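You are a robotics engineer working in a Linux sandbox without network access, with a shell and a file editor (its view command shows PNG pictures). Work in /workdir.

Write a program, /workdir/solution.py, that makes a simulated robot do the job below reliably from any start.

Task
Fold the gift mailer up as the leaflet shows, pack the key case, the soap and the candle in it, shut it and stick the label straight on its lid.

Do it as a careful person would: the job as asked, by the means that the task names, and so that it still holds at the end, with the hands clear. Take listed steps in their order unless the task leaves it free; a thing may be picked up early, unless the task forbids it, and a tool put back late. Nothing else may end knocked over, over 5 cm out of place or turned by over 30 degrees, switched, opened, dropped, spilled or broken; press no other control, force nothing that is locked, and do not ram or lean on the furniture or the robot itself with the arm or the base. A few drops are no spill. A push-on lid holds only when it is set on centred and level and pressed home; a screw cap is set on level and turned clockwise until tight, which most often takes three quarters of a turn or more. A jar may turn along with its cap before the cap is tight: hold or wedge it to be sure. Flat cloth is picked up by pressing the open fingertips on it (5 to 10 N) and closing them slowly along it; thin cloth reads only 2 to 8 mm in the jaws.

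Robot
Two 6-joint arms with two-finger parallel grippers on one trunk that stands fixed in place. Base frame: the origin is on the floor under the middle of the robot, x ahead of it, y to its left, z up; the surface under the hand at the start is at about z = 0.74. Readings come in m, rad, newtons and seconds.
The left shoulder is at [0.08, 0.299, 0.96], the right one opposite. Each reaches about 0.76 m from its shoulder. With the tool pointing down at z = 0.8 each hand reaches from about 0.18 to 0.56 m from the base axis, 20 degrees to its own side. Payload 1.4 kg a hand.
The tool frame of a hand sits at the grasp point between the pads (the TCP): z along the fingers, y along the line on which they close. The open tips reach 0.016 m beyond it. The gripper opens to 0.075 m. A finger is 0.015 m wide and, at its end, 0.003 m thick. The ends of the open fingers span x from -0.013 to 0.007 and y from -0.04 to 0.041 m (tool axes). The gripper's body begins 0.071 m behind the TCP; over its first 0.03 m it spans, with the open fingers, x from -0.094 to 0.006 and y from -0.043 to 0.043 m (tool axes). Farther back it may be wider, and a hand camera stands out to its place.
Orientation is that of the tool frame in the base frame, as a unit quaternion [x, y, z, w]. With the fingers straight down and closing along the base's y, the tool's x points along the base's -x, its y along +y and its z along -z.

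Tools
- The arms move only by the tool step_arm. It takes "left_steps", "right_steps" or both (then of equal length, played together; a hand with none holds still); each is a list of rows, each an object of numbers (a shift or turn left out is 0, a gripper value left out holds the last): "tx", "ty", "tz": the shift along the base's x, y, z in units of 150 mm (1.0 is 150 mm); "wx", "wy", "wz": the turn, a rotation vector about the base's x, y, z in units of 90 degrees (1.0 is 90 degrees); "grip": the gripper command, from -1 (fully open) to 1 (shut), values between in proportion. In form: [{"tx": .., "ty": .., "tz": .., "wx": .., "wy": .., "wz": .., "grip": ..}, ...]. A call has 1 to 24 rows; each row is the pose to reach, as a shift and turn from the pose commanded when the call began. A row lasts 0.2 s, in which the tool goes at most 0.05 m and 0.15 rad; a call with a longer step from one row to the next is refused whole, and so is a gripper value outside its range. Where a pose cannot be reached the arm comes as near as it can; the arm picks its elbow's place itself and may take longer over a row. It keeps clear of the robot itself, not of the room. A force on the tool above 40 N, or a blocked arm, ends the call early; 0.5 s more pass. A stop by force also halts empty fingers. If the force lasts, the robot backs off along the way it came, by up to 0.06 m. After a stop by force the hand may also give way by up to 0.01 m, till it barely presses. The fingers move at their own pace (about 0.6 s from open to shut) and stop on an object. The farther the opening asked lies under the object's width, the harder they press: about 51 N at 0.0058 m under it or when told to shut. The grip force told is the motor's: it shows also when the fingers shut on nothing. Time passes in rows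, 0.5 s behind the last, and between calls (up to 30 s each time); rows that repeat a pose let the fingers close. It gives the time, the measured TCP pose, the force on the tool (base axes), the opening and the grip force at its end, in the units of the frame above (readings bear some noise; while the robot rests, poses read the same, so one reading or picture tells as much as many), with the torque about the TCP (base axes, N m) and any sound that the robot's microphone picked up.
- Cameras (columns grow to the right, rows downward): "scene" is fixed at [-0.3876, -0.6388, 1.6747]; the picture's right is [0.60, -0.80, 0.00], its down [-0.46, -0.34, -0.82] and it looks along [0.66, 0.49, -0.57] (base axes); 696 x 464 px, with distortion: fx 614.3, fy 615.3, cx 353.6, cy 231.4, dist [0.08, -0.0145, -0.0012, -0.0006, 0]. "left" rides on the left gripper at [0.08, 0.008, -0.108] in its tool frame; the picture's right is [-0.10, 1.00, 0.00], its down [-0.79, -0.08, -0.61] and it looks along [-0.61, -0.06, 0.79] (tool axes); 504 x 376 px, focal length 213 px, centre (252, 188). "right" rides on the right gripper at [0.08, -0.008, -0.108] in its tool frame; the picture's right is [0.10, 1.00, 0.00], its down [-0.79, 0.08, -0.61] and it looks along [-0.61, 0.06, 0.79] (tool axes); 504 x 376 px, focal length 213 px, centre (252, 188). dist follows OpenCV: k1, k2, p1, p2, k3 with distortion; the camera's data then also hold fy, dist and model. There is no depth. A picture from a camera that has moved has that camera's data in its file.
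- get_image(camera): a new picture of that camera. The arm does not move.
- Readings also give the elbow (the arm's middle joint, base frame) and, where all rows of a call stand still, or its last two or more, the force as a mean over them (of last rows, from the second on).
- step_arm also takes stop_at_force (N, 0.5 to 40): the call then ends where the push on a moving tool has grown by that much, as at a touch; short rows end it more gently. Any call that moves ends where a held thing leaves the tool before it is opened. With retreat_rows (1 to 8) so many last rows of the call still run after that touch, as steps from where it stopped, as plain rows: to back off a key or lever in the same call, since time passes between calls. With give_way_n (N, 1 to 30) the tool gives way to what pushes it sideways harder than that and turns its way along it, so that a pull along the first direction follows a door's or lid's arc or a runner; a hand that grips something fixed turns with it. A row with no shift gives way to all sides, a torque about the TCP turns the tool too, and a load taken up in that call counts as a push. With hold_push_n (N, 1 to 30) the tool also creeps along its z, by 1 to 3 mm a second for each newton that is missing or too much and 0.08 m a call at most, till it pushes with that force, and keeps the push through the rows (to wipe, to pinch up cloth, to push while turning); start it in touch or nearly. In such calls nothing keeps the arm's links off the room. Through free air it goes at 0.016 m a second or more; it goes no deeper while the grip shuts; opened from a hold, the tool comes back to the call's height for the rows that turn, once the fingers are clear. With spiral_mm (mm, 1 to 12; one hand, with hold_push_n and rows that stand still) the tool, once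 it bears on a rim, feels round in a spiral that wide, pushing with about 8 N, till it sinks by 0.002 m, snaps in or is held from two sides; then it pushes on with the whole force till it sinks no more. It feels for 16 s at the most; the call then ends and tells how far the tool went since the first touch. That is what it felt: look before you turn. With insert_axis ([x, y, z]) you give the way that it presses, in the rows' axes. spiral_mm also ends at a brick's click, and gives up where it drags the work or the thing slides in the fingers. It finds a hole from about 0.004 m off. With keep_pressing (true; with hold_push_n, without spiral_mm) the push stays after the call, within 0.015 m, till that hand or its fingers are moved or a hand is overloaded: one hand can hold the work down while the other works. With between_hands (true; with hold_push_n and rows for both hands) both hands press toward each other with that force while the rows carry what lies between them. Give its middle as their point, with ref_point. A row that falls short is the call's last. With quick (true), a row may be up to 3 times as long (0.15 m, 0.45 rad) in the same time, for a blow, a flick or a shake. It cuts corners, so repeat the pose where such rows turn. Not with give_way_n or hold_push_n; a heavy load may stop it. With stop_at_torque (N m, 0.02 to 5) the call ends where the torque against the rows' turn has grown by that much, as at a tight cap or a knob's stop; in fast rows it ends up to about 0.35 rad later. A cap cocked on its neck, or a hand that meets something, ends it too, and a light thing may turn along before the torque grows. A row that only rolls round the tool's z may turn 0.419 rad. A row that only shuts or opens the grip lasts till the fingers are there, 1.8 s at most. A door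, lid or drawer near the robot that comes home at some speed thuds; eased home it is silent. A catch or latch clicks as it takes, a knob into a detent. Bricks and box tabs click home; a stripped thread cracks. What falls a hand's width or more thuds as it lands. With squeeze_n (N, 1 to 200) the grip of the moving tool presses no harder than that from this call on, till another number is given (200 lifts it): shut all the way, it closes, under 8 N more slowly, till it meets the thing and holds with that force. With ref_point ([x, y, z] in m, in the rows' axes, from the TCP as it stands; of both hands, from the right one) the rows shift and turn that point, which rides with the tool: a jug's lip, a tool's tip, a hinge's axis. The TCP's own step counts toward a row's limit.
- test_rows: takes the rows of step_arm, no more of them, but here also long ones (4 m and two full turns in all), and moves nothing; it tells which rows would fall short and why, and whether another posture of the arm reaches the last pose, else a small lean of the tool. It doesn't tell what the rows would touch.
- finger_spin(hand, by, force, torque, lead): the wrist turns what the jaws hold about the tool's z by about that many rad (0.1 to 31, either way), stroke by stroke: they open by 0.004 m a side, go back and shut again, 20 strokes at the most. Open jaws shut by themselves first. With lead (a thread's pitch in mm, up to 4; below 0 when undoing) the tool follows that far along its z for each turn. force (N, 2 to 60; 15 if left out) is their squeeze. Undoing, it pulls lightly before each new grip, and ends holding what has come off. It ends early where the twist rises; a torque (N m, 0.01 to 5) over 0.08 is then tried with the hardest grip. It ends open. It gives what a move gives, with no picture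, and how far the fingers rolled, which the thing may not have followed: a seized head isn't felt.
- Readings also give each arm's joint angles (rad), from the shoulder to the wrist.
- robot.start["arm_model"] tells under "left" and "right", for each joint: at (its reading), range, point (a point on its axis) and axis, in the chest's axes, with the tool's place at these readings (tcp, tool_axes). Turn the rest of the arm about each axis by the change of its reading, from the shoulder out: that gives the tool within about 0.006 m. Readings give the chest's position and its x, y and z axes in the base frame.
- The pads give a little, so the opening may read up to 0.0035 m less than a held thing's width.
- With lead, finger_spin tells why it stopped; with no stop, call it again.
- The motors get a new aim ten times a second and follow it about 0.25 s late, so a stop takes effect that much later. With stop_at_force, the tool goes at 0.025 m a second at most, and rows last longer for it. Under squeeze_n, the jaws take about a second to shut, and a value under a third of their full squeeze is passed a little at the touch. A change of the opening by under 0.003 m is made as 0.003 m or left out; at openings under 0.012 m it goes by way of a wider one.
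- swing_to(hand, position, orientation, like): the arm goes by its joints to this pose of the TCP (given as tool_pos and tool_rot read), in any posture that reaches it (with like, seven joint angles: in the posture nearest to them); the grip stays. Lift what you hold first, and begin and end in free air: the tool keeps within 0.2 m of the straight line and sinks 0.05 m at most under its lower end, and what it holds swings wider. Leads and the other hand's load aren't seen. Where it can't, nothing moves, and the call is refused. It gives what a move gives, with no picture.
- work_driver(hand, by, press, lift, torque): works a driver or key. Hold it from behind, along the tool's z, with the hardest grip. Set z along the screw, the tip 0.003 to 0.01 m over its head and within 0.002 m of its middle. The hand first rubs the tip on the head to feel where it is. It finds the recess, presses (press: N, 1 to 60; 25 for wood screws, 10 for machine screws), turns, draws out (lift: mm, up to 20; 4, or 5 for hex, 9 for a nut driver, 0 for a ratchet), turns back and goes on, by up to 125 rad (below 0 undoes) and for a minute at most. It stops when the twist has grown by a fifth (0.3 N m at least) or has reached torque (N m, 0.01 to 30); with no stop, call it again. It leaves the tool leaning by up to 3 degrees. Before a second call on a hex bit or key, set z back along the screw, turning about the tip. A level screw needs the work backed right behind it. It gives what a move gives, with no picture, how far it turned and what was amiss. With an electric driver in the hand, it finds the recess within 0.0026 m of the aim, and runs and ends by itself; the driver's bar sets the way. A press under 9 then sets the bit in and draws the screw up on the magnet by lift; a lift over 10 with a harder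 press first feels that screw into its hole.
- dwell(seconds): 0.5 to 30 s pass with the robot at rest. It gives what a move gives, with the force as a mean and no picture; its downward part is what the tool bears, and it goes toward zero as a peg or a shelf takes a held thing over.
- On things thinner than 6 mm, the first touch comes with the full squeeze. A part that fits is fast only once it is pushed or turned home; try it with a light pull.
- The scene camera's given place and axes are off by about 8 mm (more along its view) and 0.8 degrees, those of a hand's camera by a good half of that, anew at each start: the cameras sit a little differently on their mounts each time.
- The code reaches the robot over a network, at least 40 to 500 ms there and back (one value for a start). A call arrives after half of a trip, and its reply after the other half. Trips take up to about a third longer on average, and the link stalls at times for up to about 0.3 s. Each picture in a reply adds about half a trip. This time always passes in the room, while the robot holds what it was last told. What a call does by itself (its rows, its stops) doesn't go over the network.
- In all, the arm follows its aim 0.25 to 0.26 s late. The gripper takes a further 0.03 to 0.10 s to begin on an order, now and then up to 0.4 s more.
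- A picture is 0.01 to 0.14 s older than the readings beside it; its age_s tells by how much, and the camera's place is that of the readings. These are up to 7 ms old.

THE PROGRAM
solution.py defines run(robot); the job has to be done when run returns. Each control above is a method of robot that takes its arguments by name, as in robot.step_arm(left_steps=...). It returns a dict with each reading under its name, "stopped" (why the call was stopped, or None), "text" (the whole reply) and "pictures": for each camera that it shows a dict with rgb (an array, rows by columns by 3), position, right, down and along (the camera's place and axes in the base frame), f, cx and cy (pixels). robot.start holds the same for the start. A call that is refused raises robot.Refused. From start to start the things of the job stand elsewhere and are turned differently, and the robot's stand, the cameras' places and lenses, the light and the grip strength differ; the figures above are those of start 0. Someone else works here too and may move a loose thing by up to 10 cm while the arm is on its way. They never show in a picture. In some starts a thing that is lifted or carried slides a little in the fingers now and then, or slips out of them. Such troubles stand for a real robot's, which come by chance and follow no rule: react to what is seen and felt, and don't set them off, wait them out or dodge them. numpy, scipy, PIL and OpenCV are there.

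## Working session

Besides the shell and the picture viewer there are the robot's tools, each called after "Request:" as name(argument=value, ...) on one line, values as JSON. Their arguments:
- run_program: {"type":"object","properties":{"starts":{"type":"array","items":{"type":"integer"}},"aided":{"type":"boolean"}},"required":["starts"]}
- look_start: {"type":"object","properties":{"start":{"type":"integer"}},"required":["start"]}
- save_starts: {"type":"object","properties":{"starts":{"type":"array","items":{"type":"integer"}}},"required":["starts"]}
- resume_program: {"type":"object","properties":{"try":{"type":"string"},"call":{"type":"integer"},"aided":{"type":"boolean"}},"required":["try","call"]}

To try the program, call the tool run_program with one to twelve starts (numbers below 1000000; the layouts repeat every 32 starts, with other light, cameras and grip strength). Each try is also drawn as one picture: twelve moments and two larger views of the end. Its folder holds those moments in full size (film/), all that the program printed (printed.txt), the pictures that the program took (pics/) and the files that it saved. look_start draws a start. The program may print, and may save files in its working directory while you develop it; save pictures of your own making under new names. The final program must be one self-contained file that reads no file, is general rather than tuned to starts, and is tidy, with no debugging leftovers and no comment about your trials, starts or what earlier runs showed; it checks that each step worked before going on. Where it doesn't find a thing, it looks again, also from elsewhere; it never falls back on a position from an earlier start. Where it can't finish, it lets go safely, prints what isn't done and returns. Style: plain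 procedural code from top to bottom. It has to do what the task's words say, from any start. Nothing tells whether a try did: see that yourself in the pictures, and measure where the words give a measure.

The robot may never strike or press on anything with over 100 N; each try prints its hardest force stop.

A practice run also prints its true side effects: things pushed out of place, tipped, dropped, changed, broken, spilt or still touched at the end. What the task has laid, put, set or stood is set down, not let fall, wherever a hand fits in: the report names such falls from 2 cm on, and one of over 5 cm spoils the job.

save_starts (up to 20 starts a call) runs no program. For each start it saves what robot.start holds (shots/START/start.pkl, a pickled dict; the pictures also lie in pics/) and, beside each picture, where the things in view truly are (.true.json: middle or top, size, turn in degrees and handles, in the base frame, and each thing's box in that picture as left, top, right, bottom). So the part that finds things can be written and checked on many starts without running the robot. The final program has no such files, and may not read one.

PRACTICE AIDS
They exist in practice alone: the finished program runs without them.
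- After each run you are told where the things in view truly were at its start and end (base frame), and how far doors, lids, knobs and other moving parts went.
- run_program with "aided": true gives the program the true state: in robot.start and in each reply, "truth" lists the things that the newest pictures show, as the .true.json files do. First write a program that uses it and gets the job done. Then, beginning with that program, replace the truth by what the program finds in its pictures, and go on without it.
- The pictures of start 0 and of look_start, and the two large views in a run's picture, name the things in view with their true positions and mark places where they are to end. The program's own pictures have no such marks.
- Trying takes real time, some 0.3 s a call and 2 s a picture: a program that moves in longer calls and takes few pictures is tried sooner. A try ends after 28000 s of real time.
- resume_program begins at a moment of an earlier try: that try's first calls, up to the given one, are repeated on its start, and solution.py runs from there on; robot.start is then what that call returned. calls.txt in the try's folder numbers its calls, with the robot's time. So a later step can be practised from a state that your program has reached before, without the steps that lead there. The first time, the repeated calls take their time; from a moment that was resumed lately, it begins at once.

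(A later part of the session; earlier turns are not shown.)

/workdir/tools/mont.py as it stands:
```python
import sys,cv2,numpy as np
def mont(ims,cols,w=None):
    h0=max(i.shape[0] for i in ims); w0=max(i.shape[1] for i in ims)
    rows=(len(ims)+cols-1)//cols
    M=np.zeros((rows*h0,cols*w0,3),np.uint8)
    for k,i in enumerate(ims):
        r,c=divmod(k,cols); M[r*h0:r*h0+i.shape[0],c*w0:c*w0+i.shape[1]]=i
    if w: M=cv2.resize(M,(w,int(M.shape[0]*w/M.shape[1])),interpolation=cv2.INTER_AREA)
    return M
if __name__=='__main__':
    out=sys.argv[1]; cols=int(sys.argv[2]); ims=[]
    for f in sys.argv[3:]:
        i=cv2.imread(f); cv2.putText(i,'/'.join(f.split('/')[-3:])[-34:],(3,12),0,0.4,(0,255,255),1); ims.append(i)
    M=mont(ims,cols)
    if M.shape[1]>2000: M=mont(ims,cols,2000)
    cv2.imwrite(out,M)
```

View /workdir/tmp/m.png

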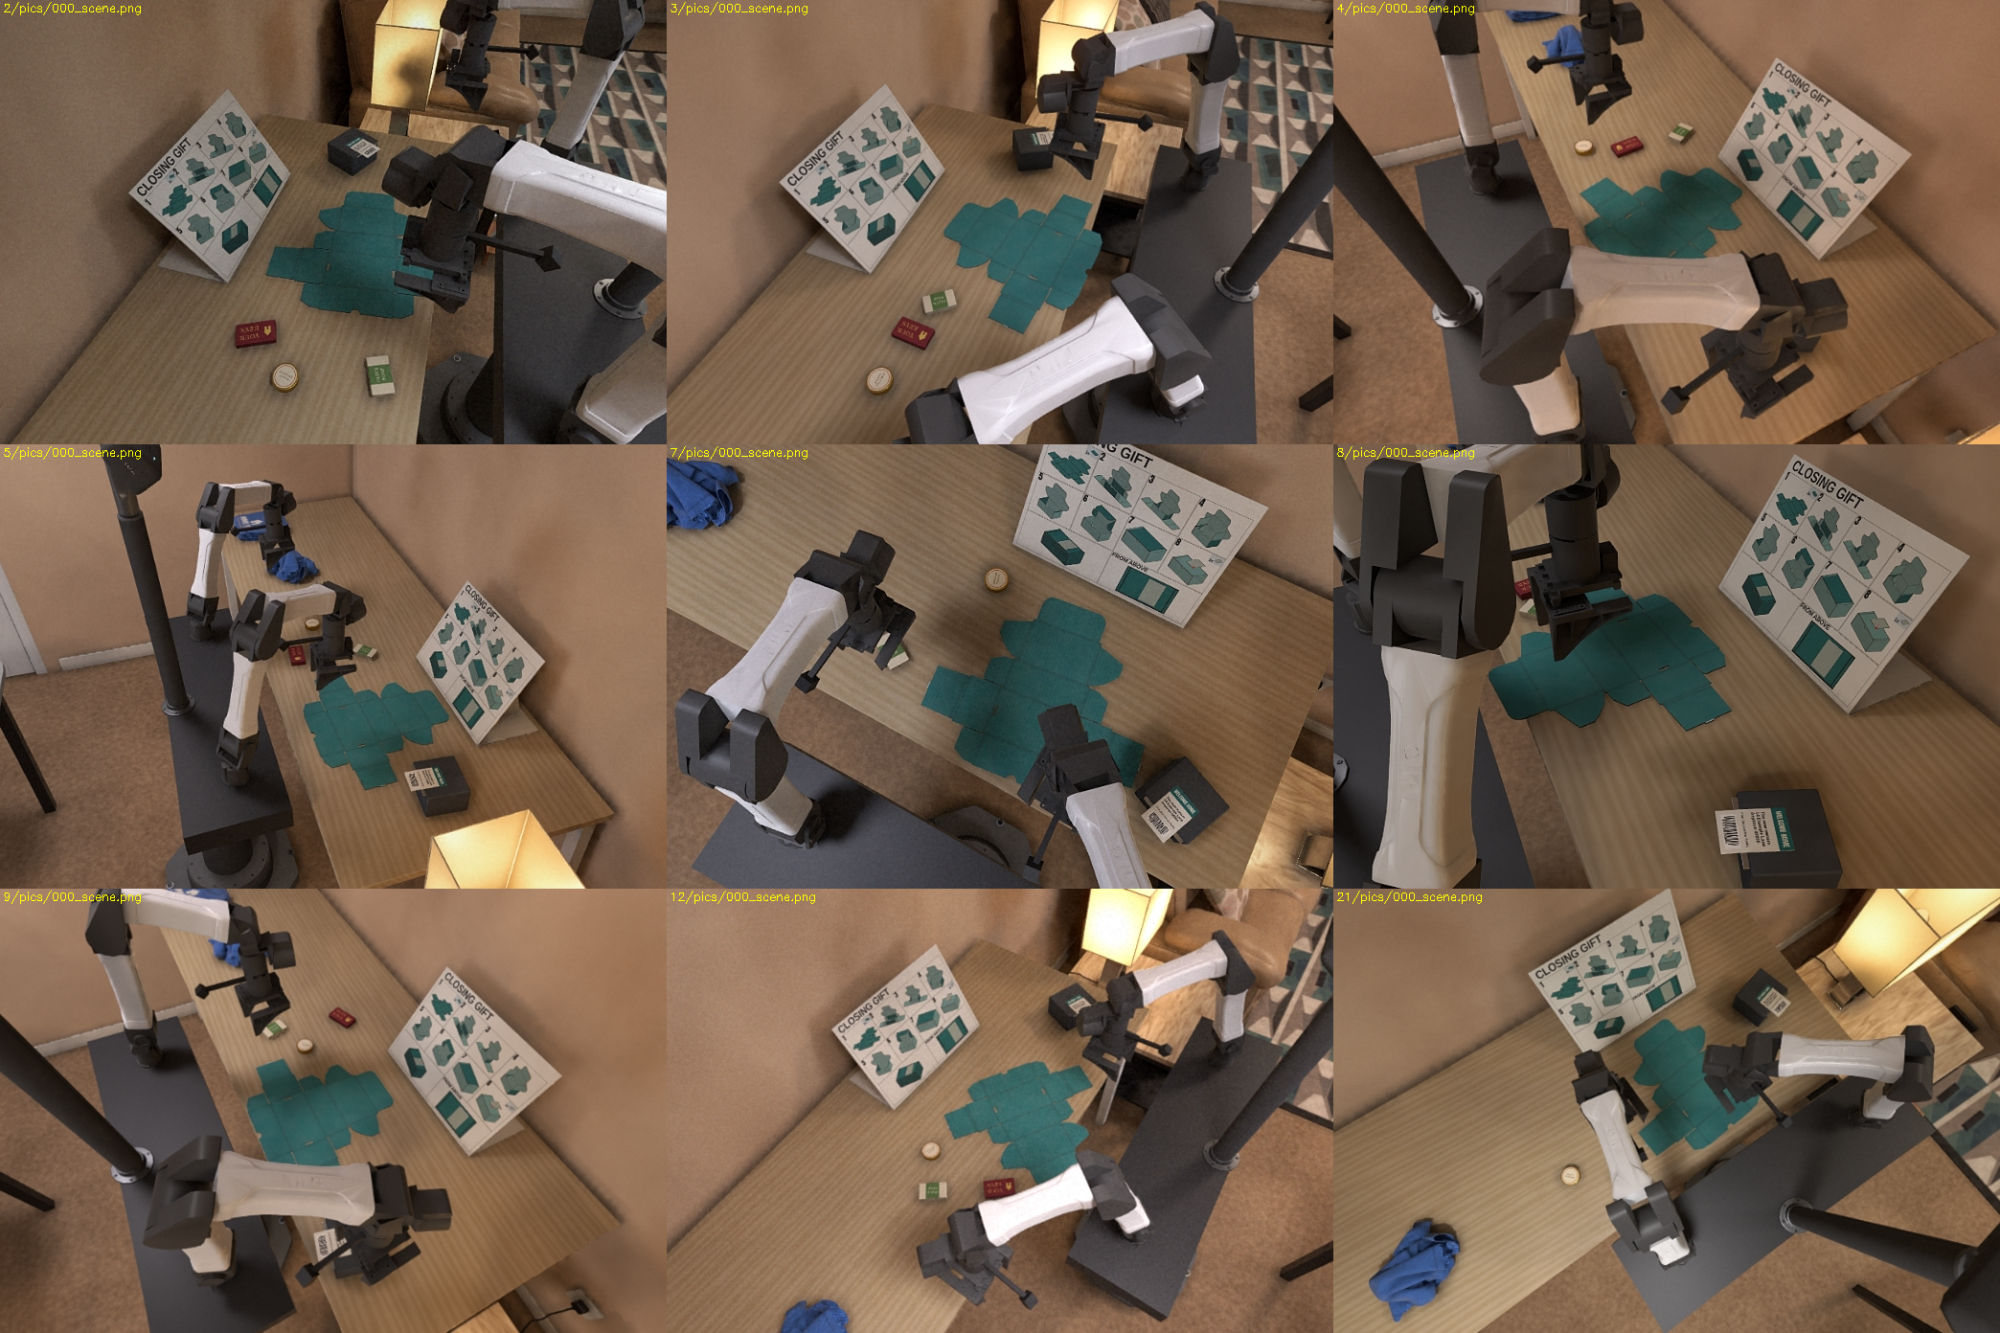

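```bash
cd /workdir; cat > /tmp/k.py <<'E'
import pickle,numpy as np
from scipy.spatial.transform import Rotation as Ro
np.set_printoptions(precision=4,suppress=True)
for s in [0,1,2,3]:
  d=pickle.load(open(f'shots/{s}/start.pkl','rb'))
  for h in ['left','right']:
    m=d['arm_model'][h]
    P=np.array(m['point']);A=np.array(m['axis']);at=np.array(m['at']);tcp=np.array(m['tcp']);T=np.array(m['tool_axes']).T
    q=np.array([0,0,0,np.pi/2,0,np.pi/2,0])
    # move to canonical
    R=np.eye(3);t=np.zeros(3);PP=[];AA=[]
    for i in range(7):
        if i==2: continue
        p=R@P[i]+t;a=R@A[i];a/=np.linalg.norm(a);PP.append(p);AA.append(a)
        r=Ro.from_rotvec(a*(q[i]-at[i])).as_matrix()
        R=r@R;t=r@(t-p)+p
    print(s,h);print(np.c_[PP,AA]);print(R@tcp+t,(R@T).T.ravel())
E
python3 /tmp/k.py; python3 -c "
import cv2
i=cv2.imread('/workdir/shots/8/pics/000_scene.png')[0:290,390:680]
cv2.imwrite('/workdir/tmp/a.png',cv2.resize(i,None,fx=4,fy=4,interpolation=cv2.INTER_CUBIC))"
```

```text
0 left
[[ 0.06    0.3    -0.0409  0.      0.     -1.    ]
 [ 0.08    0.3     0.     -0.      1.      0.    ]
 [ 0.0801  0.3     0.264  -0.      1.      0.    ]
 [ 0.325   0.3     0.3239 -0.      1.      0.    ]
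 [ 0.399   0.3     0.3635  0.0001 -0.      1.    ]
 [ 0.4343  0.3     0.3239 -1.     -0.      0.0002]]
[0.5653 0.3001 0.2799] [-0.0002  0.     -1.     -0.      1.      0.0001  1.      0.     -0.0002]
0 right
[[ 0.06   -0.3    -0.0409  0.      0.      1.    ]
 [ 0.0799 -0.3     0.      0.0001  1.      0.    ]
 [ 0.08   -0.3     0.2641  0.0001  1.     -0.    ]
 [ 0.325  -0.3     0.3241  0.0001  1.     -0.    ]
 [ 0.3991 -0.3001  0.3636  0.0001 -0.     -1.    ]
 [ 0.4343 -0.3     0.3241  1.     -0.      0.0001]]
[ 0.5653 -0.3     0.2802] [-0.     -0.0001 -1.      0.      1.     -0.0001  1.     -0.      0.0001]
1 left
[[ 0.06    0.3    -0.0409  0.      0.     -1.    ]
 [ 0.08    0.3     0.     -0.0001  1.      0.    ]
 [ 0.08    0.3     0.264  -0.0001  1.     -0.    ]
 [ 0.3249  0.3     0.324  -0.0001  1.     -0.    ]
 [ 0.3989  0.3     0.3635 -0.     -0.      1.    ]
 [ 0.4342  0.3001  0.3241 -1.     -0.0001 -0.    ]]
[0.5652 0.3    0.2801] [ 0.     -0.     -1.     -0.0001  1.     -0.      1.      0.0001  0.    ]
1 right
[[ 0.06   -0.3    -0.0409  0.      0.      1.    ]
 [ 0.08   -0.3     0.      0.      1.      0.    ]
 [ 0.08   -0.3     0.264   0.      1.     -0.    ]
 [ 0.325  -0.3     0.324   0.      1.     -0.    ]
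 [ 0.399  -0.3     0.3636  0.0001 -0.     -1.    ]
 [ 0.4343 -0.3     0.324   1.      0.0001  0.0001]]
[ 0.5653 -0.3001  0.2801] [ 0.0001 -0.0001 -1.     -0.0001  1.     -0.0001  1.      0.0001  0.0001]
2 left
[[ 0.06    0.3    -0.0409  0.      0.     -1.    ]
 [ 0.08    0.3     0.     -0.      1.      0.    ]
 [ 0.08    0.3     0.264  -0.      1.      0.    ]
 [ 0.325   0.3     0.324  -0.      1.      0.    ]
 [ 0.399   0.3     0.3636 -0.     -0.      1.    ]
 [ 0.4343  0.2999  0.324  -1.      0.     -0.0001]]
[0.5653 0.3    0.28  ] [ 0.0001  0.     -1.     -0.      1.     -0.0001  1.     -0.      0.0001]
2 right
[[ 0.06   -0.3    -0.0409  0.      0.      1.    ]
 [ 0.08   -0.2999  0.     -0.0001  1.      0.    ]
 [ 0.0799 -0.3     0.264  -0.0001  1.      0.    ]
 [ 0.325  -0.3     0.324  -0.0001  1.      0.    ]
 [ 0.399  -0.2999  0.3635 -0.0001  0.     -1.    ]
 [ 0.4343 -0.3     0.3241  1.      0.0001 -0.0001]]
[ 0.5653 -0.2999  0.2801] [-0.      0.0001 -1.     -0.0001  1.      0.0002  1.      0.0001 -0.0001]
3 left
[[ 0.06    0.3    -0.0409  0.      0.     -1.    ]
 [ 0.08    0.3     0.      0.0001  1.      0.    ]
 [ 0.08    0.3     0.264   0.0001  1.     -0.    ]
 [ 0.325   0.3     0.324   0.0001  1.     -0.    ]
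 [ 0.3991  0.3     0.3634  0.      0.0001  1.    ]
 [ 0.4343  0.3     0.324  -1.      0.0001  0.    ]]
[0.5654 0.3    0.2799] [-0.0001 -0.     -1.      0.0001  1.     -0.      1.0001 -0.0001 -0.    ]
3 right
[[ 0.06   -0.3    -0.0409  0.      0.      1.    ]
 [ 0.08   -0.2999  0.      0.0001  1.      0.    ]
 [ 0.08   -0.3     0.264   0.0001  1.      0.    ]
 [ 0.325  -0.3     0.324   0.0001  1.      0.    ]
 [ 0.399  -0.3     0.3635 -0.      0.     -1.    ]
 [ 0.4343 -0.3001  0.324   1.     -0.0001 -0.0001]]
[ 0.5653 -0.3001  0.2799] [-0.0001 -0.0001 -1.      0.0001  1.     -0.0001  1.     -0.0001 -0.0001]
```

View /workdir/tmp/a.png

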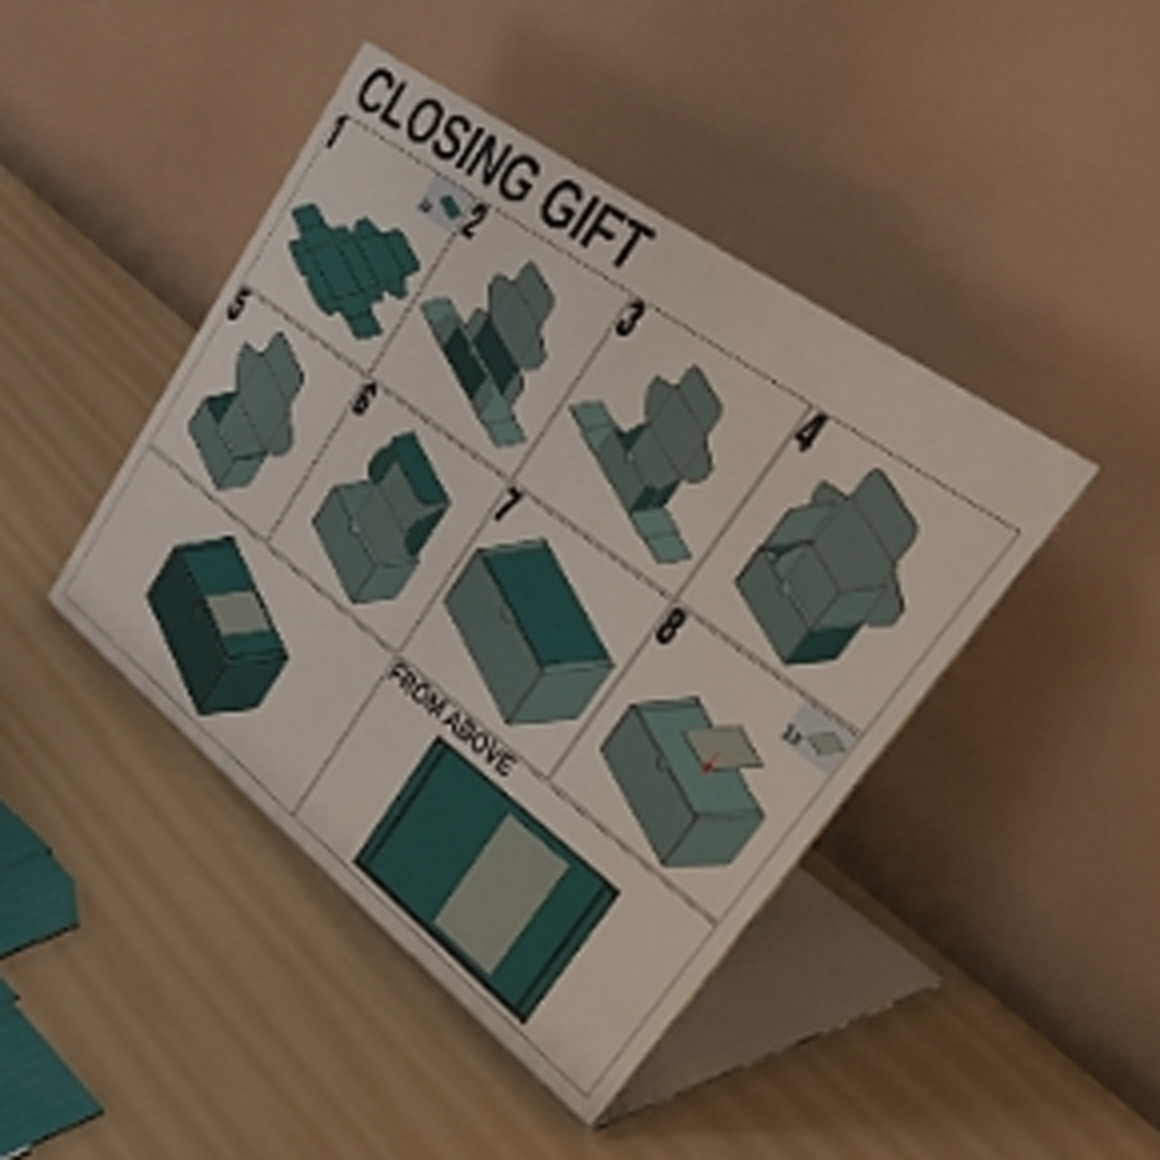

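```bash
cd /workdir; cat > /tmp/g.py <<'E'
import json,numpy as np,collections
np.set_printoptions(precision=1,suppress=True)
acc=collections.defaultdict(lambda:collections.defaultdict(list));other={}
for s in range(32):
    T={}
    for c in ['scene','left','right']:
        for t in json.load(open(f'shots/{s}/pics/000_{c}.true.json'))['things']: T[t['name']]=t
    m=T['gift mailer'];c=np.array(m['centre']);y=np.radians(m['yaw'])
    # refine yaw by pivots
    for a,b in [('gift mailer right inner wall','gift mailer left inner wall')]:
        if a in T and b in T:
            d=np.array(T[a]['centre'])-np.array(T[b]['centre']); y=np.arctan2(d[1],d[0])
    R=np.array([[np.cos(y),np.sin(y),0],[-np.sin(y),np.cos(y),0],[0,0,1]])
    for n,t in T.items():
        if n.startswith('gift mailer '):
            for k in ['centre','pivot','top']:
                if k in t: acc[n][k].append(R@(np.array(t[k])-c)*1000)
            if 'handles' in t:
                for i,h in enumerate(t['handles']): acc[n]['h%d'%i].append(R@(np.array(h)-c)*1000)
            if 'axis' in t: acc[n]['axis'].append(R@np.array(t['axis']))
            other[n]={k:v for k,v in t.items() if k not in('centre','pivot','handles','axis','box','name','now','top')}
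for n in sorted(acc):
    print(n,other[n],len(list(acc[n].values())[0]))
    print('     ',' '.join(f'{k}={np.mean(v,0)}' for k,v in acc[n].items()))
E
python3 /tmp/g.py; grep -h -o '"name": "[^"]*"' shots/*/pics/*.true.json | sort | uniq -c; python3 -c "
import json
for t in json.load(open('shots/6/pics/000_scene.true.json'))['things']:
    if 'mailer' not in t['name']: print(t)"
```

```text
gift mailer back wall {'moves': 'turns', 'shut_open': [90.0, 0.0]} 21
      centre=[-0.  86.2  0. ] pivot=[ 0.1 51.6  0. ] axis=[ 1. -0.  0.]
gift mailer front wall {'moves': 'turns', 'shut_open': [90.0, 0.0]} 22
      centre=[ -0.  -85.6   0. ] pivot=[  0.1 -51.4   0. ] axis=[-1.  0.  0.]
gift mailer inside {'size': [0.132, 0.076], 'yaw': -78.0} 32
      top=[0.1 4.1 2. ]
gift mailer left back ear {'moves': 'turns', 'shut_open': [90.0, 0.0]} 16
      centre=[-107.7   84.7    0. ] pivot=[-84.9  86.9   0. ] h0=[-124.4   80.9    0. ] axis=[0. 1. 0.]
gift mailer left front ear {'moves': 'turns', 'shut_open': [90.0, 0.0]} 26
      centre=[-107.7  -84.5    0. ] pivot=[-84.8 -86.8   0. ] h0=[-124.3  -80.7    0. ] axis=[0. 1. 0.]
gift mailer left inner wall {'moves': 'turns', 'shut_open': [90.0, 0.0]} 19
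      centre=[-197.8    0.     0. ] pivot=[-164.1    0.     0. ] h0=[-224.1   -0.1    0. ] axis=[-0.  1.  0.]
gift mailer left lid wing {'moves': 'turns', 'shut_open': [90.0, 0.0]} 10
      centre=[-102.2  169.9    0. ] pivot=[-76.9 168.9   0. ] h0=[-129.2  179.1    0. ] axis=[-0.  1.  0.]
gift mailer left outer wall {'moves': 'turns', 'shut_open': [90.0, 0.0]} 22
      centre=[-122.9    0.1    0. ] pivot=[-88.1  -0.    0. ] axis=[0. 1. 0.]
gift mailer left wall top {'moves': 'turns', 'shut_open': [90.0, 0.0]} 19
      centre=[-160.8    0.     0. ] pivot=[-157.2   -0.     0. ] axis=[0. 1. 0.]
gift mailer lid {'moves': 'turns', 'shut_open': [90.0, 0.0]} 10
      centre=[ -0.2 170.5   0. ] pivot=[ -0.1 120.4   0. ] axis=[1. 0. 0.]
gift mailer right back ear {'moves': 'turns', 'shut_open': [90.0, 0.0]} 20
      centre=[107.5  84.6   0. ] pivot=[84.9 86.7  0. ] h0=[124.4  80.7   0. ] axis=[-0. -1.  0.]
gift mailer right front ear {'moves': 'turns', 'shut_open': [90.0, 0.0]} 20
      centre=[107.7 -84.5   0. ] pivot=[ 84.9 -86.8   0. ] h0=[124.5 -80.8   0. ] axis=[-0. -1.  0.]
gift mailer right inner wall {'moves': 'turns', 'shut_open': [90.0, 0.0]} 23
      centre=[197.9   0.    0. ] pivot=[164.2   0.1   0. ] h0=[224.4   0.2   0. ] axis=[ 0. -1.  0.]
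gift mailer right lid wing {'moves': 'turns', 'shut_open': [90.0, 0.0]} 18
      centre=[102.2 170.    0. ] pivot=[ 76.8 168.9   0. ] h0=[128.9 179.2   0. ] axis=[ 0. -1.  0.]
gift mailer right outer wall {'moves': 'turns', 'shut_open': [90.0, 0.0]} 19
      centre=[123.   0.   0.] pivot=[88.4 -0.1  0. ] axis=[-0. -1.  0.]
gift mailer right wall top {'moves': 'turns', 'shut_open': [90.0, 0.0]} 22
      centre=[161.  -0.   0.] pivot=[157.3   0.1   0. ] axis=[-0. -1.  0.]
gift mailer tuck flap {'moves': 'turns', 'shut_open': [90.0, 0.0]} 9
      centre=[  0.  251.1   0. ] pivot=[  0.2 220.    0. ] h0=[  0.  274.1   0. ] axis=[ 1. -0.  0.]
     96 "name": "candle"
      6 "name": "cream table lamp"
     63 "name": "gift mailer back wall"
     66 "name": "gift mailer front wall"
     96 "name": "gift mailer inside"
     48 "name": "gift mailer left back ear"
     78 "name": "gift mailer left front ear"
     57 "name": "gift mailer left inner wall"
     30 "name": "gift mailer left lid wing"
     66 "name": "gift mailer left outer wall"
     57 "name": "gift mailer left wall top"
     30 "name": "gift mailer lid"
     60 "name": "gift mailer right back ear"
     60 "name": "gift mailer right front ear"
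     69 "name": "gift mailer right inner wall"
     54 "name": "gift mailer right lid wing"
     57 "name": "gift mailer right outer wall"
     66 "name": "gift mailer right wall top"
     27 "name": "gift mailer tuck flap"
     96 "name": "gift mailer"
     96 "name": "key case"
     45 "name": "label feeder"
     96 "name": "label"
     96 "name": "soap"
{'name': 'key case', 'centre': [0.255, 0.297, 0.748], 'size': [0.085, 0.048, 0.017], 'yaw': 90.0, 'tilt': 0, 'foot_top_z': [0.74, 0.757], 'box': [320, 302, 354, 335]}
{'name': 'soap', 'centre': [0.598, 0.379, 0.748], 'size': [0.075, 0.046, 0.017], 'yaw': -8.0, 'tilt': 0, 'foot_top_z': [0.74, 0.757], 'box': [216, 252, 243, 279]}
{'name': 'candle', 'centre': [0.323, 0.426, 0.749], 'size': [0.054, 0.054, 0.018], 'yaw': -84.0, 'tilt': 0, 'foot_top_z': [0.74, 0.758], 'box': [272, 323, 294, 344]}
{'name': 'label', 'centre': [0.284, -0.25, 0.815], 'size': [0.06, 0.09, 0.0], 'yaw': -116.0, 'tilt': 0, 'foot_top_z': [0.814, 0.816], 'box': [443, 176, 474, 201]}
{'name': 'label feeder', 'centre': [0.318, -0.267, 0.777], 'size': [0.12, 0.118, 0.075], 'yaw': -116.0, 'tilt': 0, 'foot_top_z': [0.74, 0.815], 'box': [424, 164, 477, 213]}
{'name': 'cream table lamp', 'centre': [0.41, -0.7, 0.777], 'size': [0.283, 0.203, 0.535], 'yaw': -90.0, 'tilt': 0, 'foot_top_z': [0.51, 1.045], 'box': [464, 14, 541, 178]}
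```

```bash
cd /workdir; python3 tools/mont.py tmp/m.png 4 shots/{3,5,7,9,10,14}/pics/000_{left,right}.png
```

```text
(no output)
```

View /workdir/tmp/m.png

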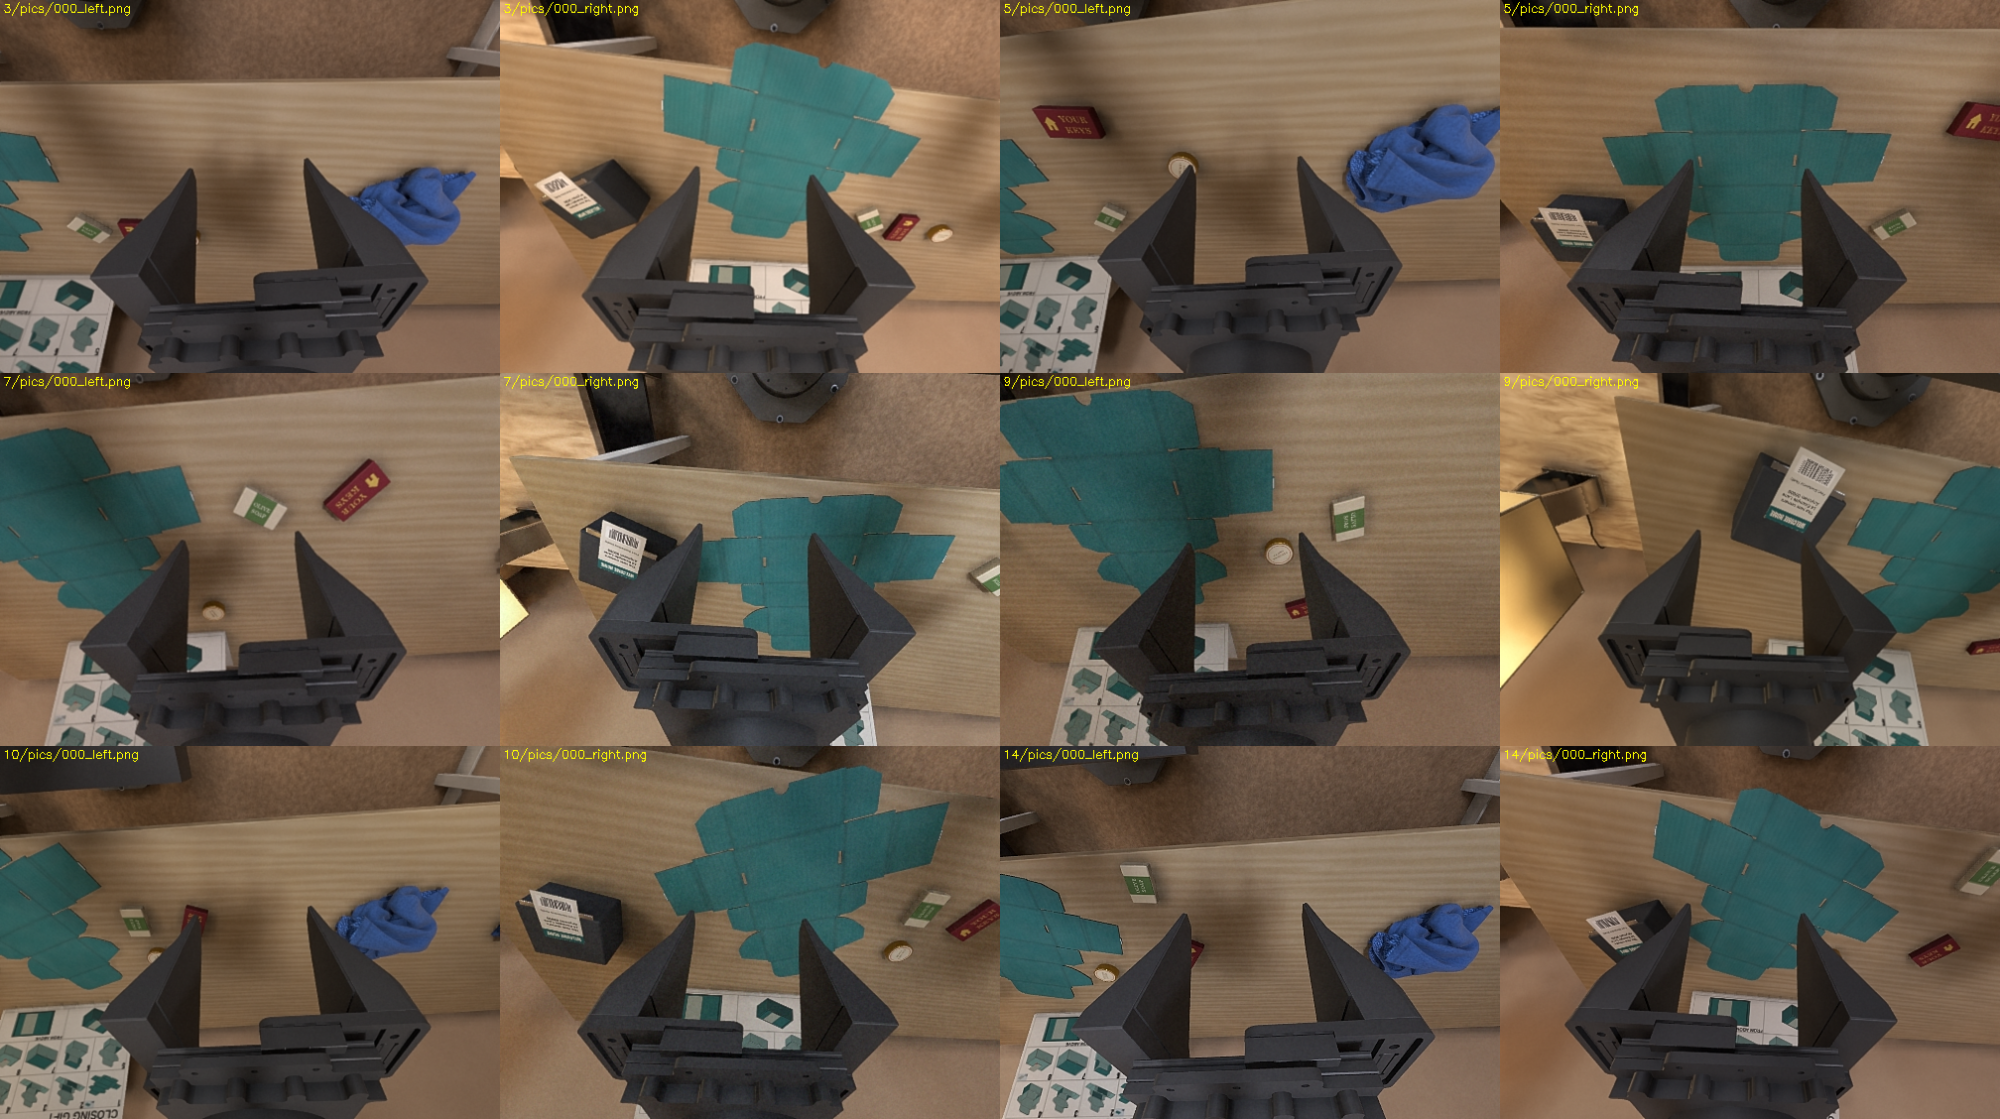

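```bash
cd /workdir; mkdir -p src; cat > src/kin.py <<'E'
import numpy as np, cv2
from scipy.spatial.transform import Rotation as Rot

SIDE = {"left": 1.0, "right": -1.0}
Q_LOW = np.array([-2.583, -1.536, 0.035, -1.536, 0.035, -2.059])
Q_HIGH = np.array([3.019, 2.059, 3.054, 1.536, 3.107, 2.059])
Q_REF = np.array([0, 0, np.pi / 2, 0, np.pi / 2, 0])
EX, EY, EZ = np.eye(3)

def unit(v):
    v = np.asarray(v, float)
    return v / np.linalg.norm(v)

def rot(axis, deg):
    return Rot.from_rotvec(unit(axis) * np.radians(deg)).as_matrix()

def pose(p, R):
    T = np.eye(4); T[:3, :3] = R; T[:3, 3] = p
    return T

def inv(T):
    return pose(-T[:3, :3].T @ T[:3, 3], T[:3, :3].T)

def apply(T, pts):
    return np.asarray(pts, float) @ T[:3, :3].T + T[:3, 3]

def frame(z, x):
    z = unit(z); x = np.asarray(x, float); x = unit(x - z * (x @ z))
    return np.column_stack([x, np.cross(z, x), z])

def joint_lines(hand):
    s = SIDE[hand]; y = 0.3 * s
    pts = np.array([[0.06, y, 0.96], [0.08, y, 0.96], [0.08, y, 1.224], [0.325, y, 1.284], [0.399, y, 1.284], [0.399, y, 1.284]])
    axes = np.array([[0, 0, -s], [0, 1, 0], [0, 1, 0], [0, 1, 0], [0, 0, s], [-s, 0, 0]], float)
    return pts, axes

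def fk(hand, q, full=False):
    pts, axes = joint_lines(hand)
    T = np.eye(4); P = []; A = []
    for i in range(6):
        p = apply(T, pts[i]); a = T[:3, :3] @ axes[i]; P.append(p); A.append(a)
        r = Rot.from_rotvec(a * (q[i] - Q_REF[i])).as_matrix()
        T = pose(p - r @ p, r) @ T
    T = T @ pose([0.5653, 0.3 * SIDE[hand], 1.240], frame(EX, -EZ))
    return (T, np.array(P), np.array(A)) if full else T

def ik(hand, T):
    s = SIDE[hand]; p = T[:3, 3]; x, z = T[:3, 0], T[:3, 2]
    w = p - 0.1663 * z - 0.044 * x - [0.06, 0.3 * s, 0.96]
    yaw = np.arctan2(w[1], w[0])
    er = np.array([np.cos(yaw), np.sin(yaw), 0]); et = np.cross(EZ, er)
    bend = np.arcsin(np.clip(z @ et, -1, 1))
    pitch = np.arctan2(-z[2], z @ er)
    if pitch < -np.pi / 2: pitch += 2 * np.pi
    r = np.hypot(w[0], w[1]) - 0.02 - 0.074 * np.cos(pitch); h = w[2] + 0.074 * np.sin(pitch)
    a, b = 0.264, np.hypot(0.245, 0.06); d = np.hypot(r, h)
    c = (a * a + d * d - b * b) / (2 * a * d)
    if abs(c) > 1: return None
    q2 = np.arctan2(r, h) - np.arccos(c)
    fore = np.arctan2(-(h - a * np.cos(q2)), r - a * np.sin(q2)) + np.arctan2(0.06, 0.245)
    if fore < -np.pi: fore += 2 * np.pi
    x0 = -np.sin(pitch) * er - np.cos(pitch) * EZ
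    roll = np.arctan2(np.cross(x0, x) @ z, x0 @ x)
    return np.array([-s * yaw, q2, fore - q2 + np.pi / 2, pitch - fore, np.pi / 2 + s * bend, -s * roll])

def margin(hand, T):
    q = ik(hand, T)
    return -9.0 if q is None else float(min((q - Q_LOW).min(), (Q_HIGH - q).min()))
E
cat > /tmp/t.py <<'E'
import sys; sys.path.insert(0,'/workdir/src')
from kin import *
import pickle
np.set_printoptions(precision=4,suppress=True)
for s in range(3):
  d=pickle.load(open(f'/workdir/shots/{s}/start.pkl','rb'))
  for h in SIDE:
    q=np.delete(d[h+'_joint angles'],2);T=fk(h,q)
    print(T[:3,3]-d[h+'_tool_pos'],ik(h,T)-q)
rng=np.random.default_rng(0);bad=0
for i in range(2000):
  for h in SIDE:
    q=rng.uniform([-1,-.3,.6,-1.5,.2,-2],[1,1.5,2.5,1.5,2.9,2]);T=fk(h,q);k=ik(h,T)
    if k is None or abs(k-q).max()>1e-3: bad+=1
print(bad)
# reach map tool down
for z in [0.756,0.8,0.85,0.9,0.95,1.0,1.05]:
  print(z,[ (round(r,2)) for r in np.arange(0.0,0.8,0.01) if margin('right',pose([0.06+r,-0.3,z],frame(-EZ,-EX)))>0][::1][0::1][:1], [round(r,2) for r in np.arange(0.0,0.8,0.01) if margin('right',pose([0.06+r,-0.3,z],frame(-EZ,-EX)))>0][-1:])
for lean in [0,15,30,45,60,75,90]:
  R=rot(EY,-lean)@frame(-EZ,-EX)
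  l=[round(float(r),2) for r in np.arange(0.0,0.9,0.01) if margin('right',pose([0.06+r,-0.3,0.756],R))>0]
  print(lean,l[:1],l[-1:])
for lean in [-15,-30,-45,-60]:
  R=rot(EY,-lean)@frame(-EZ,-EX)
  l=[round(float(r),2) for r in np.arange(0.0,0.9,0.01) if margin('right',pose([0.06+r,-0.3,0.756],R))>0]
  print(lean,l[:1],l[-1:])
E
python3 /tmp/t.py
```

```text
[-0.0002 -0.0003 -0.0001] [-0.  0.  0. -0.  0. -0.]
[-0.0004  0.     -0.0003] [-0.  0. -0.  0.  0. -0.]
[ 0.0001  0.0001 -0.0001] [-0. -0.  0. -0.  0. -0.]
[ 0.      0.0001 -0.0002] [ 0.  0.  0. -0. -0.  0.]
[0.0002 0.0002 0.0004] [-0.  0. -0.  0.  0.  0.]
[-0.0001  0.0002 -0.0002] [ 0.  0. -0.  0. -0.  0.]
94
0.756 [np.float64(0.06)] [np.float64(0.49)]
0.8 [np.float64(0.01)] [np.float64(0.48)]
0.85 [np.float64(0.0)] [np.float64(0.47)]
0.9 [np.float64(0.0)] [np.float64(0.45)]
0.95 [np.float64(0.03)] [np.float64(0.41)]
1.0 [np.float64(0.1)] [np.float64(0.35)]
1.05 [] []
0 [0.06] [0.49]
15 [0.12] [0.55]
30 [0.19] [0.61]
45 [0.25] [0.67]
60 [0.32] [0.72]
75 [0.46] [0.74]
90 [0.58] [0.75]
-15 [0.0] [0.42]
-30 [0.0] [0.35]
-45 [0.0] [0.28]
-60 [0.0] [0.21]
```

```bash
cd /workdir; cat > src/mot0.py <<'E'
import pickle
S = {"robot": None, "last": None, "cmd": {}, "grip": {}}
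LOG = []
def read(hand, r=None):
    r = r or S["last"]
    return pose(r[hand + "_tool_pos"], Rot.from_quat(r[hand + "_tool_rot"]).as_matrix())
def begin(robot):
    S["robot"] = robot; S["last"] = robot.start
    for h in SIDE:
        S["cmd"][h] = read(h); S["grip"][h] = None
def between(A, B, t):
    v = Rot.from_matrix(B[:3, :3] @ A[:3, :3].T).as_rotvec()
    return pose(A[:3, 3] + t * (B[:3, 3] - A[:3, 3]), Rot.from_rotvec(v * t).as_matrix() @ A[:3, :3])
def gap(A, B):
    return np.linalg.norm(B[:3, 3] - A[:3, 3]), np.linalg.norm(Rot.from_matrix(B[:3, :3] @ A[:3, :3].T).as_rotvec())
def dense(A, way, step=0.04, turn=0.13):
    out = []
    for B in way:
        d, a = gap(A, B); n = max(1, int(np.ceil(max(d / step, a / turn))))
        out += [between(A, B, (i + 1) / n) for i in range(n)]; A = B
    return out
def keep(r, tag=""):
    S["last"] = r
    LOG.append((tag, {k: v for k, v in r.items()}, {h: S["cmd"][h].copy() for h in SIDE}))
    return r
def save():
    pickle.dump(LOG, open("log.pkl", "wb"))
def play(paths, grips=None, **opt):
    n = max(len(p) for p in paths.values()); grips = grips or {}
    paths = {h: p + [p[-1]] * (n - len(p)) for h, p in paths.items()}
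    for i in range(0, n, 24):
        args = {}
        for h, p in paths.items():
            A = S["cmd"][h]; rows = []
            for B in p[i:i + 24]:
                t = (B[:3, 3] - A[:3, 3]) / 0.15; w = Rot.from_matrix(B[:3, :3] @ A[:3, :3].T).as_rotvec() / (np.pi / 2)
                row = dict(zip(["tx", "ty", "tz", "wx", "wy", "wz"], map(float, [*t, *w])))
                if h in grips: row["grip"] = float(grips[h])
                rows.append(row)
            args[h + "_steps"] = rows
        r = S["robot"].step_arm(**args, **opt)
        for h, p in paths.items(): S["cmd"][h] = p[i:i + 24][-1]
        keep(r)
        if r["stopped"]:
            print("STOPPED", r["stopped"])
            for h in paths: S["cmd"][h] = read(h)
            break
    return r
def move(left=None, right=None, grips=None, step=0.04, turn=0.13, **opt):
    paths = {}
    for h, w in (("left", left), ("right", right)):
        if w is not None:
            w = w if isinstance(w, list) else [w]
            paths[h] = dense(S["cmd"][h], w, step, turn)
            m = min(margin(h, T) for T in paths[h])
            if m < 0: print("OUT OF REACH", h, round(m, 2))
    return play(paths, grips, **opt)
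def pic(cam):
    r = S["robot"].get_image(camera=cam)
    LOG.append(("pic " + cam, dict(r), {h: S["cmd"][h].copy() for h in SIDE}))
    return r
def cam_in_tool(hand):
    s = SIDE[hand]
    al = unit([-0.61, -0.06 * s, 0.79]); ri = unit([-0.10 * s, 1, 0])
    return pose([0.08, 0.008 * s, -0.108], frame(al, ri))
def view_pose(hand, eye, target, right):
    return pose(eye, frame(np.array(target) - eye, right)) @ inv(cam_in_tool(hand))
E
cat > src/p1.py <<'E'
def run(robot):
    np.set_printoptions(precision=4, suppress=True)
    begin(robot)
    D = frame(-EZ, -EX)
    r = move(left=pose([0.25, 0.45, 1.0], D), right=pose([0.25, -0.35, 1.0], D))
    print(r.keys()); print(r["text"]); print(list(r["pictures"]))
    r = pic("scene"); print(r.keys(), r["text"])
    for t in r.get("truth", {}).get("things", []) if isinstance(r.get("truth"), dict) else r.get("truth", []): print(t)
    for p in [(0.36, 0.0, 0.9), (0.3, -0.1, 0.83), (0.3, 0.05, 0.83), (0.42, -0.1, 0.83)]:
        r = move(right=pose(p, D)); print(p, read("right")[:3, 3]); pic("right")
    for p,l in [((0.5, -0.12, 0.95),30), ((0.6, -0.12, 0.93),30),((0.62, -0.2, 0.93),30),((0.62, -0.02, 0.93),30), ((0.56, -0.1, 0.86),30),((0.56, -0.2, 0.86),30)]:
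        r = move(right=pose(p, rot(EY,-l)@D)); print(p, read("right")[:3, 3]); pic("right")
    save()
E
cat > tools/b.sh <<'E'
#!/bin/bash
# build solution.py from the named source parts
cd /workdir/src; cat "$@" > ../solution.py; cd ..; python3 -m py_compile solution.py && echo built
E
chmod +x tools/b.sh; tools/b.sh kin.py mot0.py p1.py
cat > /tmp/t.py <<'E'
import sys; sys.path.insert(0,'/workdir/src')
from kin import *
import pickle
# triangulate leaflet corners roughly from start 8 scene: bottom corners on table
d=pickle.load(open('/workdir/shots/8/start.pkl','rb'))['pictures']['scene']
def ray(u,v): return d['right']*(u-d['cx'])/d['f']+d['down']*(v-d['cy'])/d['f']+d['along']
for u,v in [(402,149),(538,281),(624,247)]:
    r=ray(u,v);print(d['position']+r*(0.74-d['position'][2])/r[2])
E
python3 /tmp/t.py
```

```text
built
[0.6970194  0.29199184 0.74      ]
[ 0.70679228 -0.12801055  0.74      ]
[ 0.88936758 -0.13100637  0.74      ]
```

```bash
cd /workdir; cat > /tmp/t.py <<'E'
import sys; sys.path.insert(0,'/workdir/src')
from kin import *
import pickle
d=pickle.load(open('/workdir/shots/5/start.pkl','rb'))['pictures']['scene']
def ray(u,v): return d['right']*(u-d['cx'])/d['f']+d['down']*(v-d['cy'])/d['f']+d['along']
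for u,v in [(416*1.044,(658-444)*1.044),(479*1.044,(744-444)*1.044)]:
    r=ray(u,v);print(d['position']+r*(0.74-d['position'][2])/r[2])
E
python3 /tmp/t.py
cat > src/p1.py <<'E'
def run(robot):
    np.set_printoptions(precision=4, suppress=True)
    begin(robot)
    D = frame(-EZ, -EX)
    r = move(left=pose([0.25, 0.45, 1.0], D), right=pose([0.25, -0.35, 1.0], D))
    print(r.keys()); print(r["text"]); print(list(r["pictures"]))
    r = pic("scene"); print(r.keys(), r["text"])
    print(r.get("truth"))
    for p in [(0.38, -0.11, 0.9), (0.34, -0.25, 0.8),  (0.45, -0.2, 0.8), (0.46,-0.42,0.86)]:
        r = move(right=pose(p, D)); print(p, read("right")[:3, 3]); pic("right")
    for p,l in [((0.55, -0.16, 0.95),30), ((0.62, -0.16, 0.95),30),((0.66, -0.26, 0.96),35),((0.66, -0.08, 0.96),35), ((0.61, -0.08, 0.86),30),((0.61, -0.26, 0.86),30)]:
        r = move(right=pose(p, rot(EY,-l)@D)); print(p, read("right")[:3, 3]); pic("right")
    save()
E
tools/b.sh kin.py mot0.py p1.py
```

```text
[0.73239197 0.11641929 0.74      ]
[ 0.74241114 -0.29625673  0.74      ]
built
```

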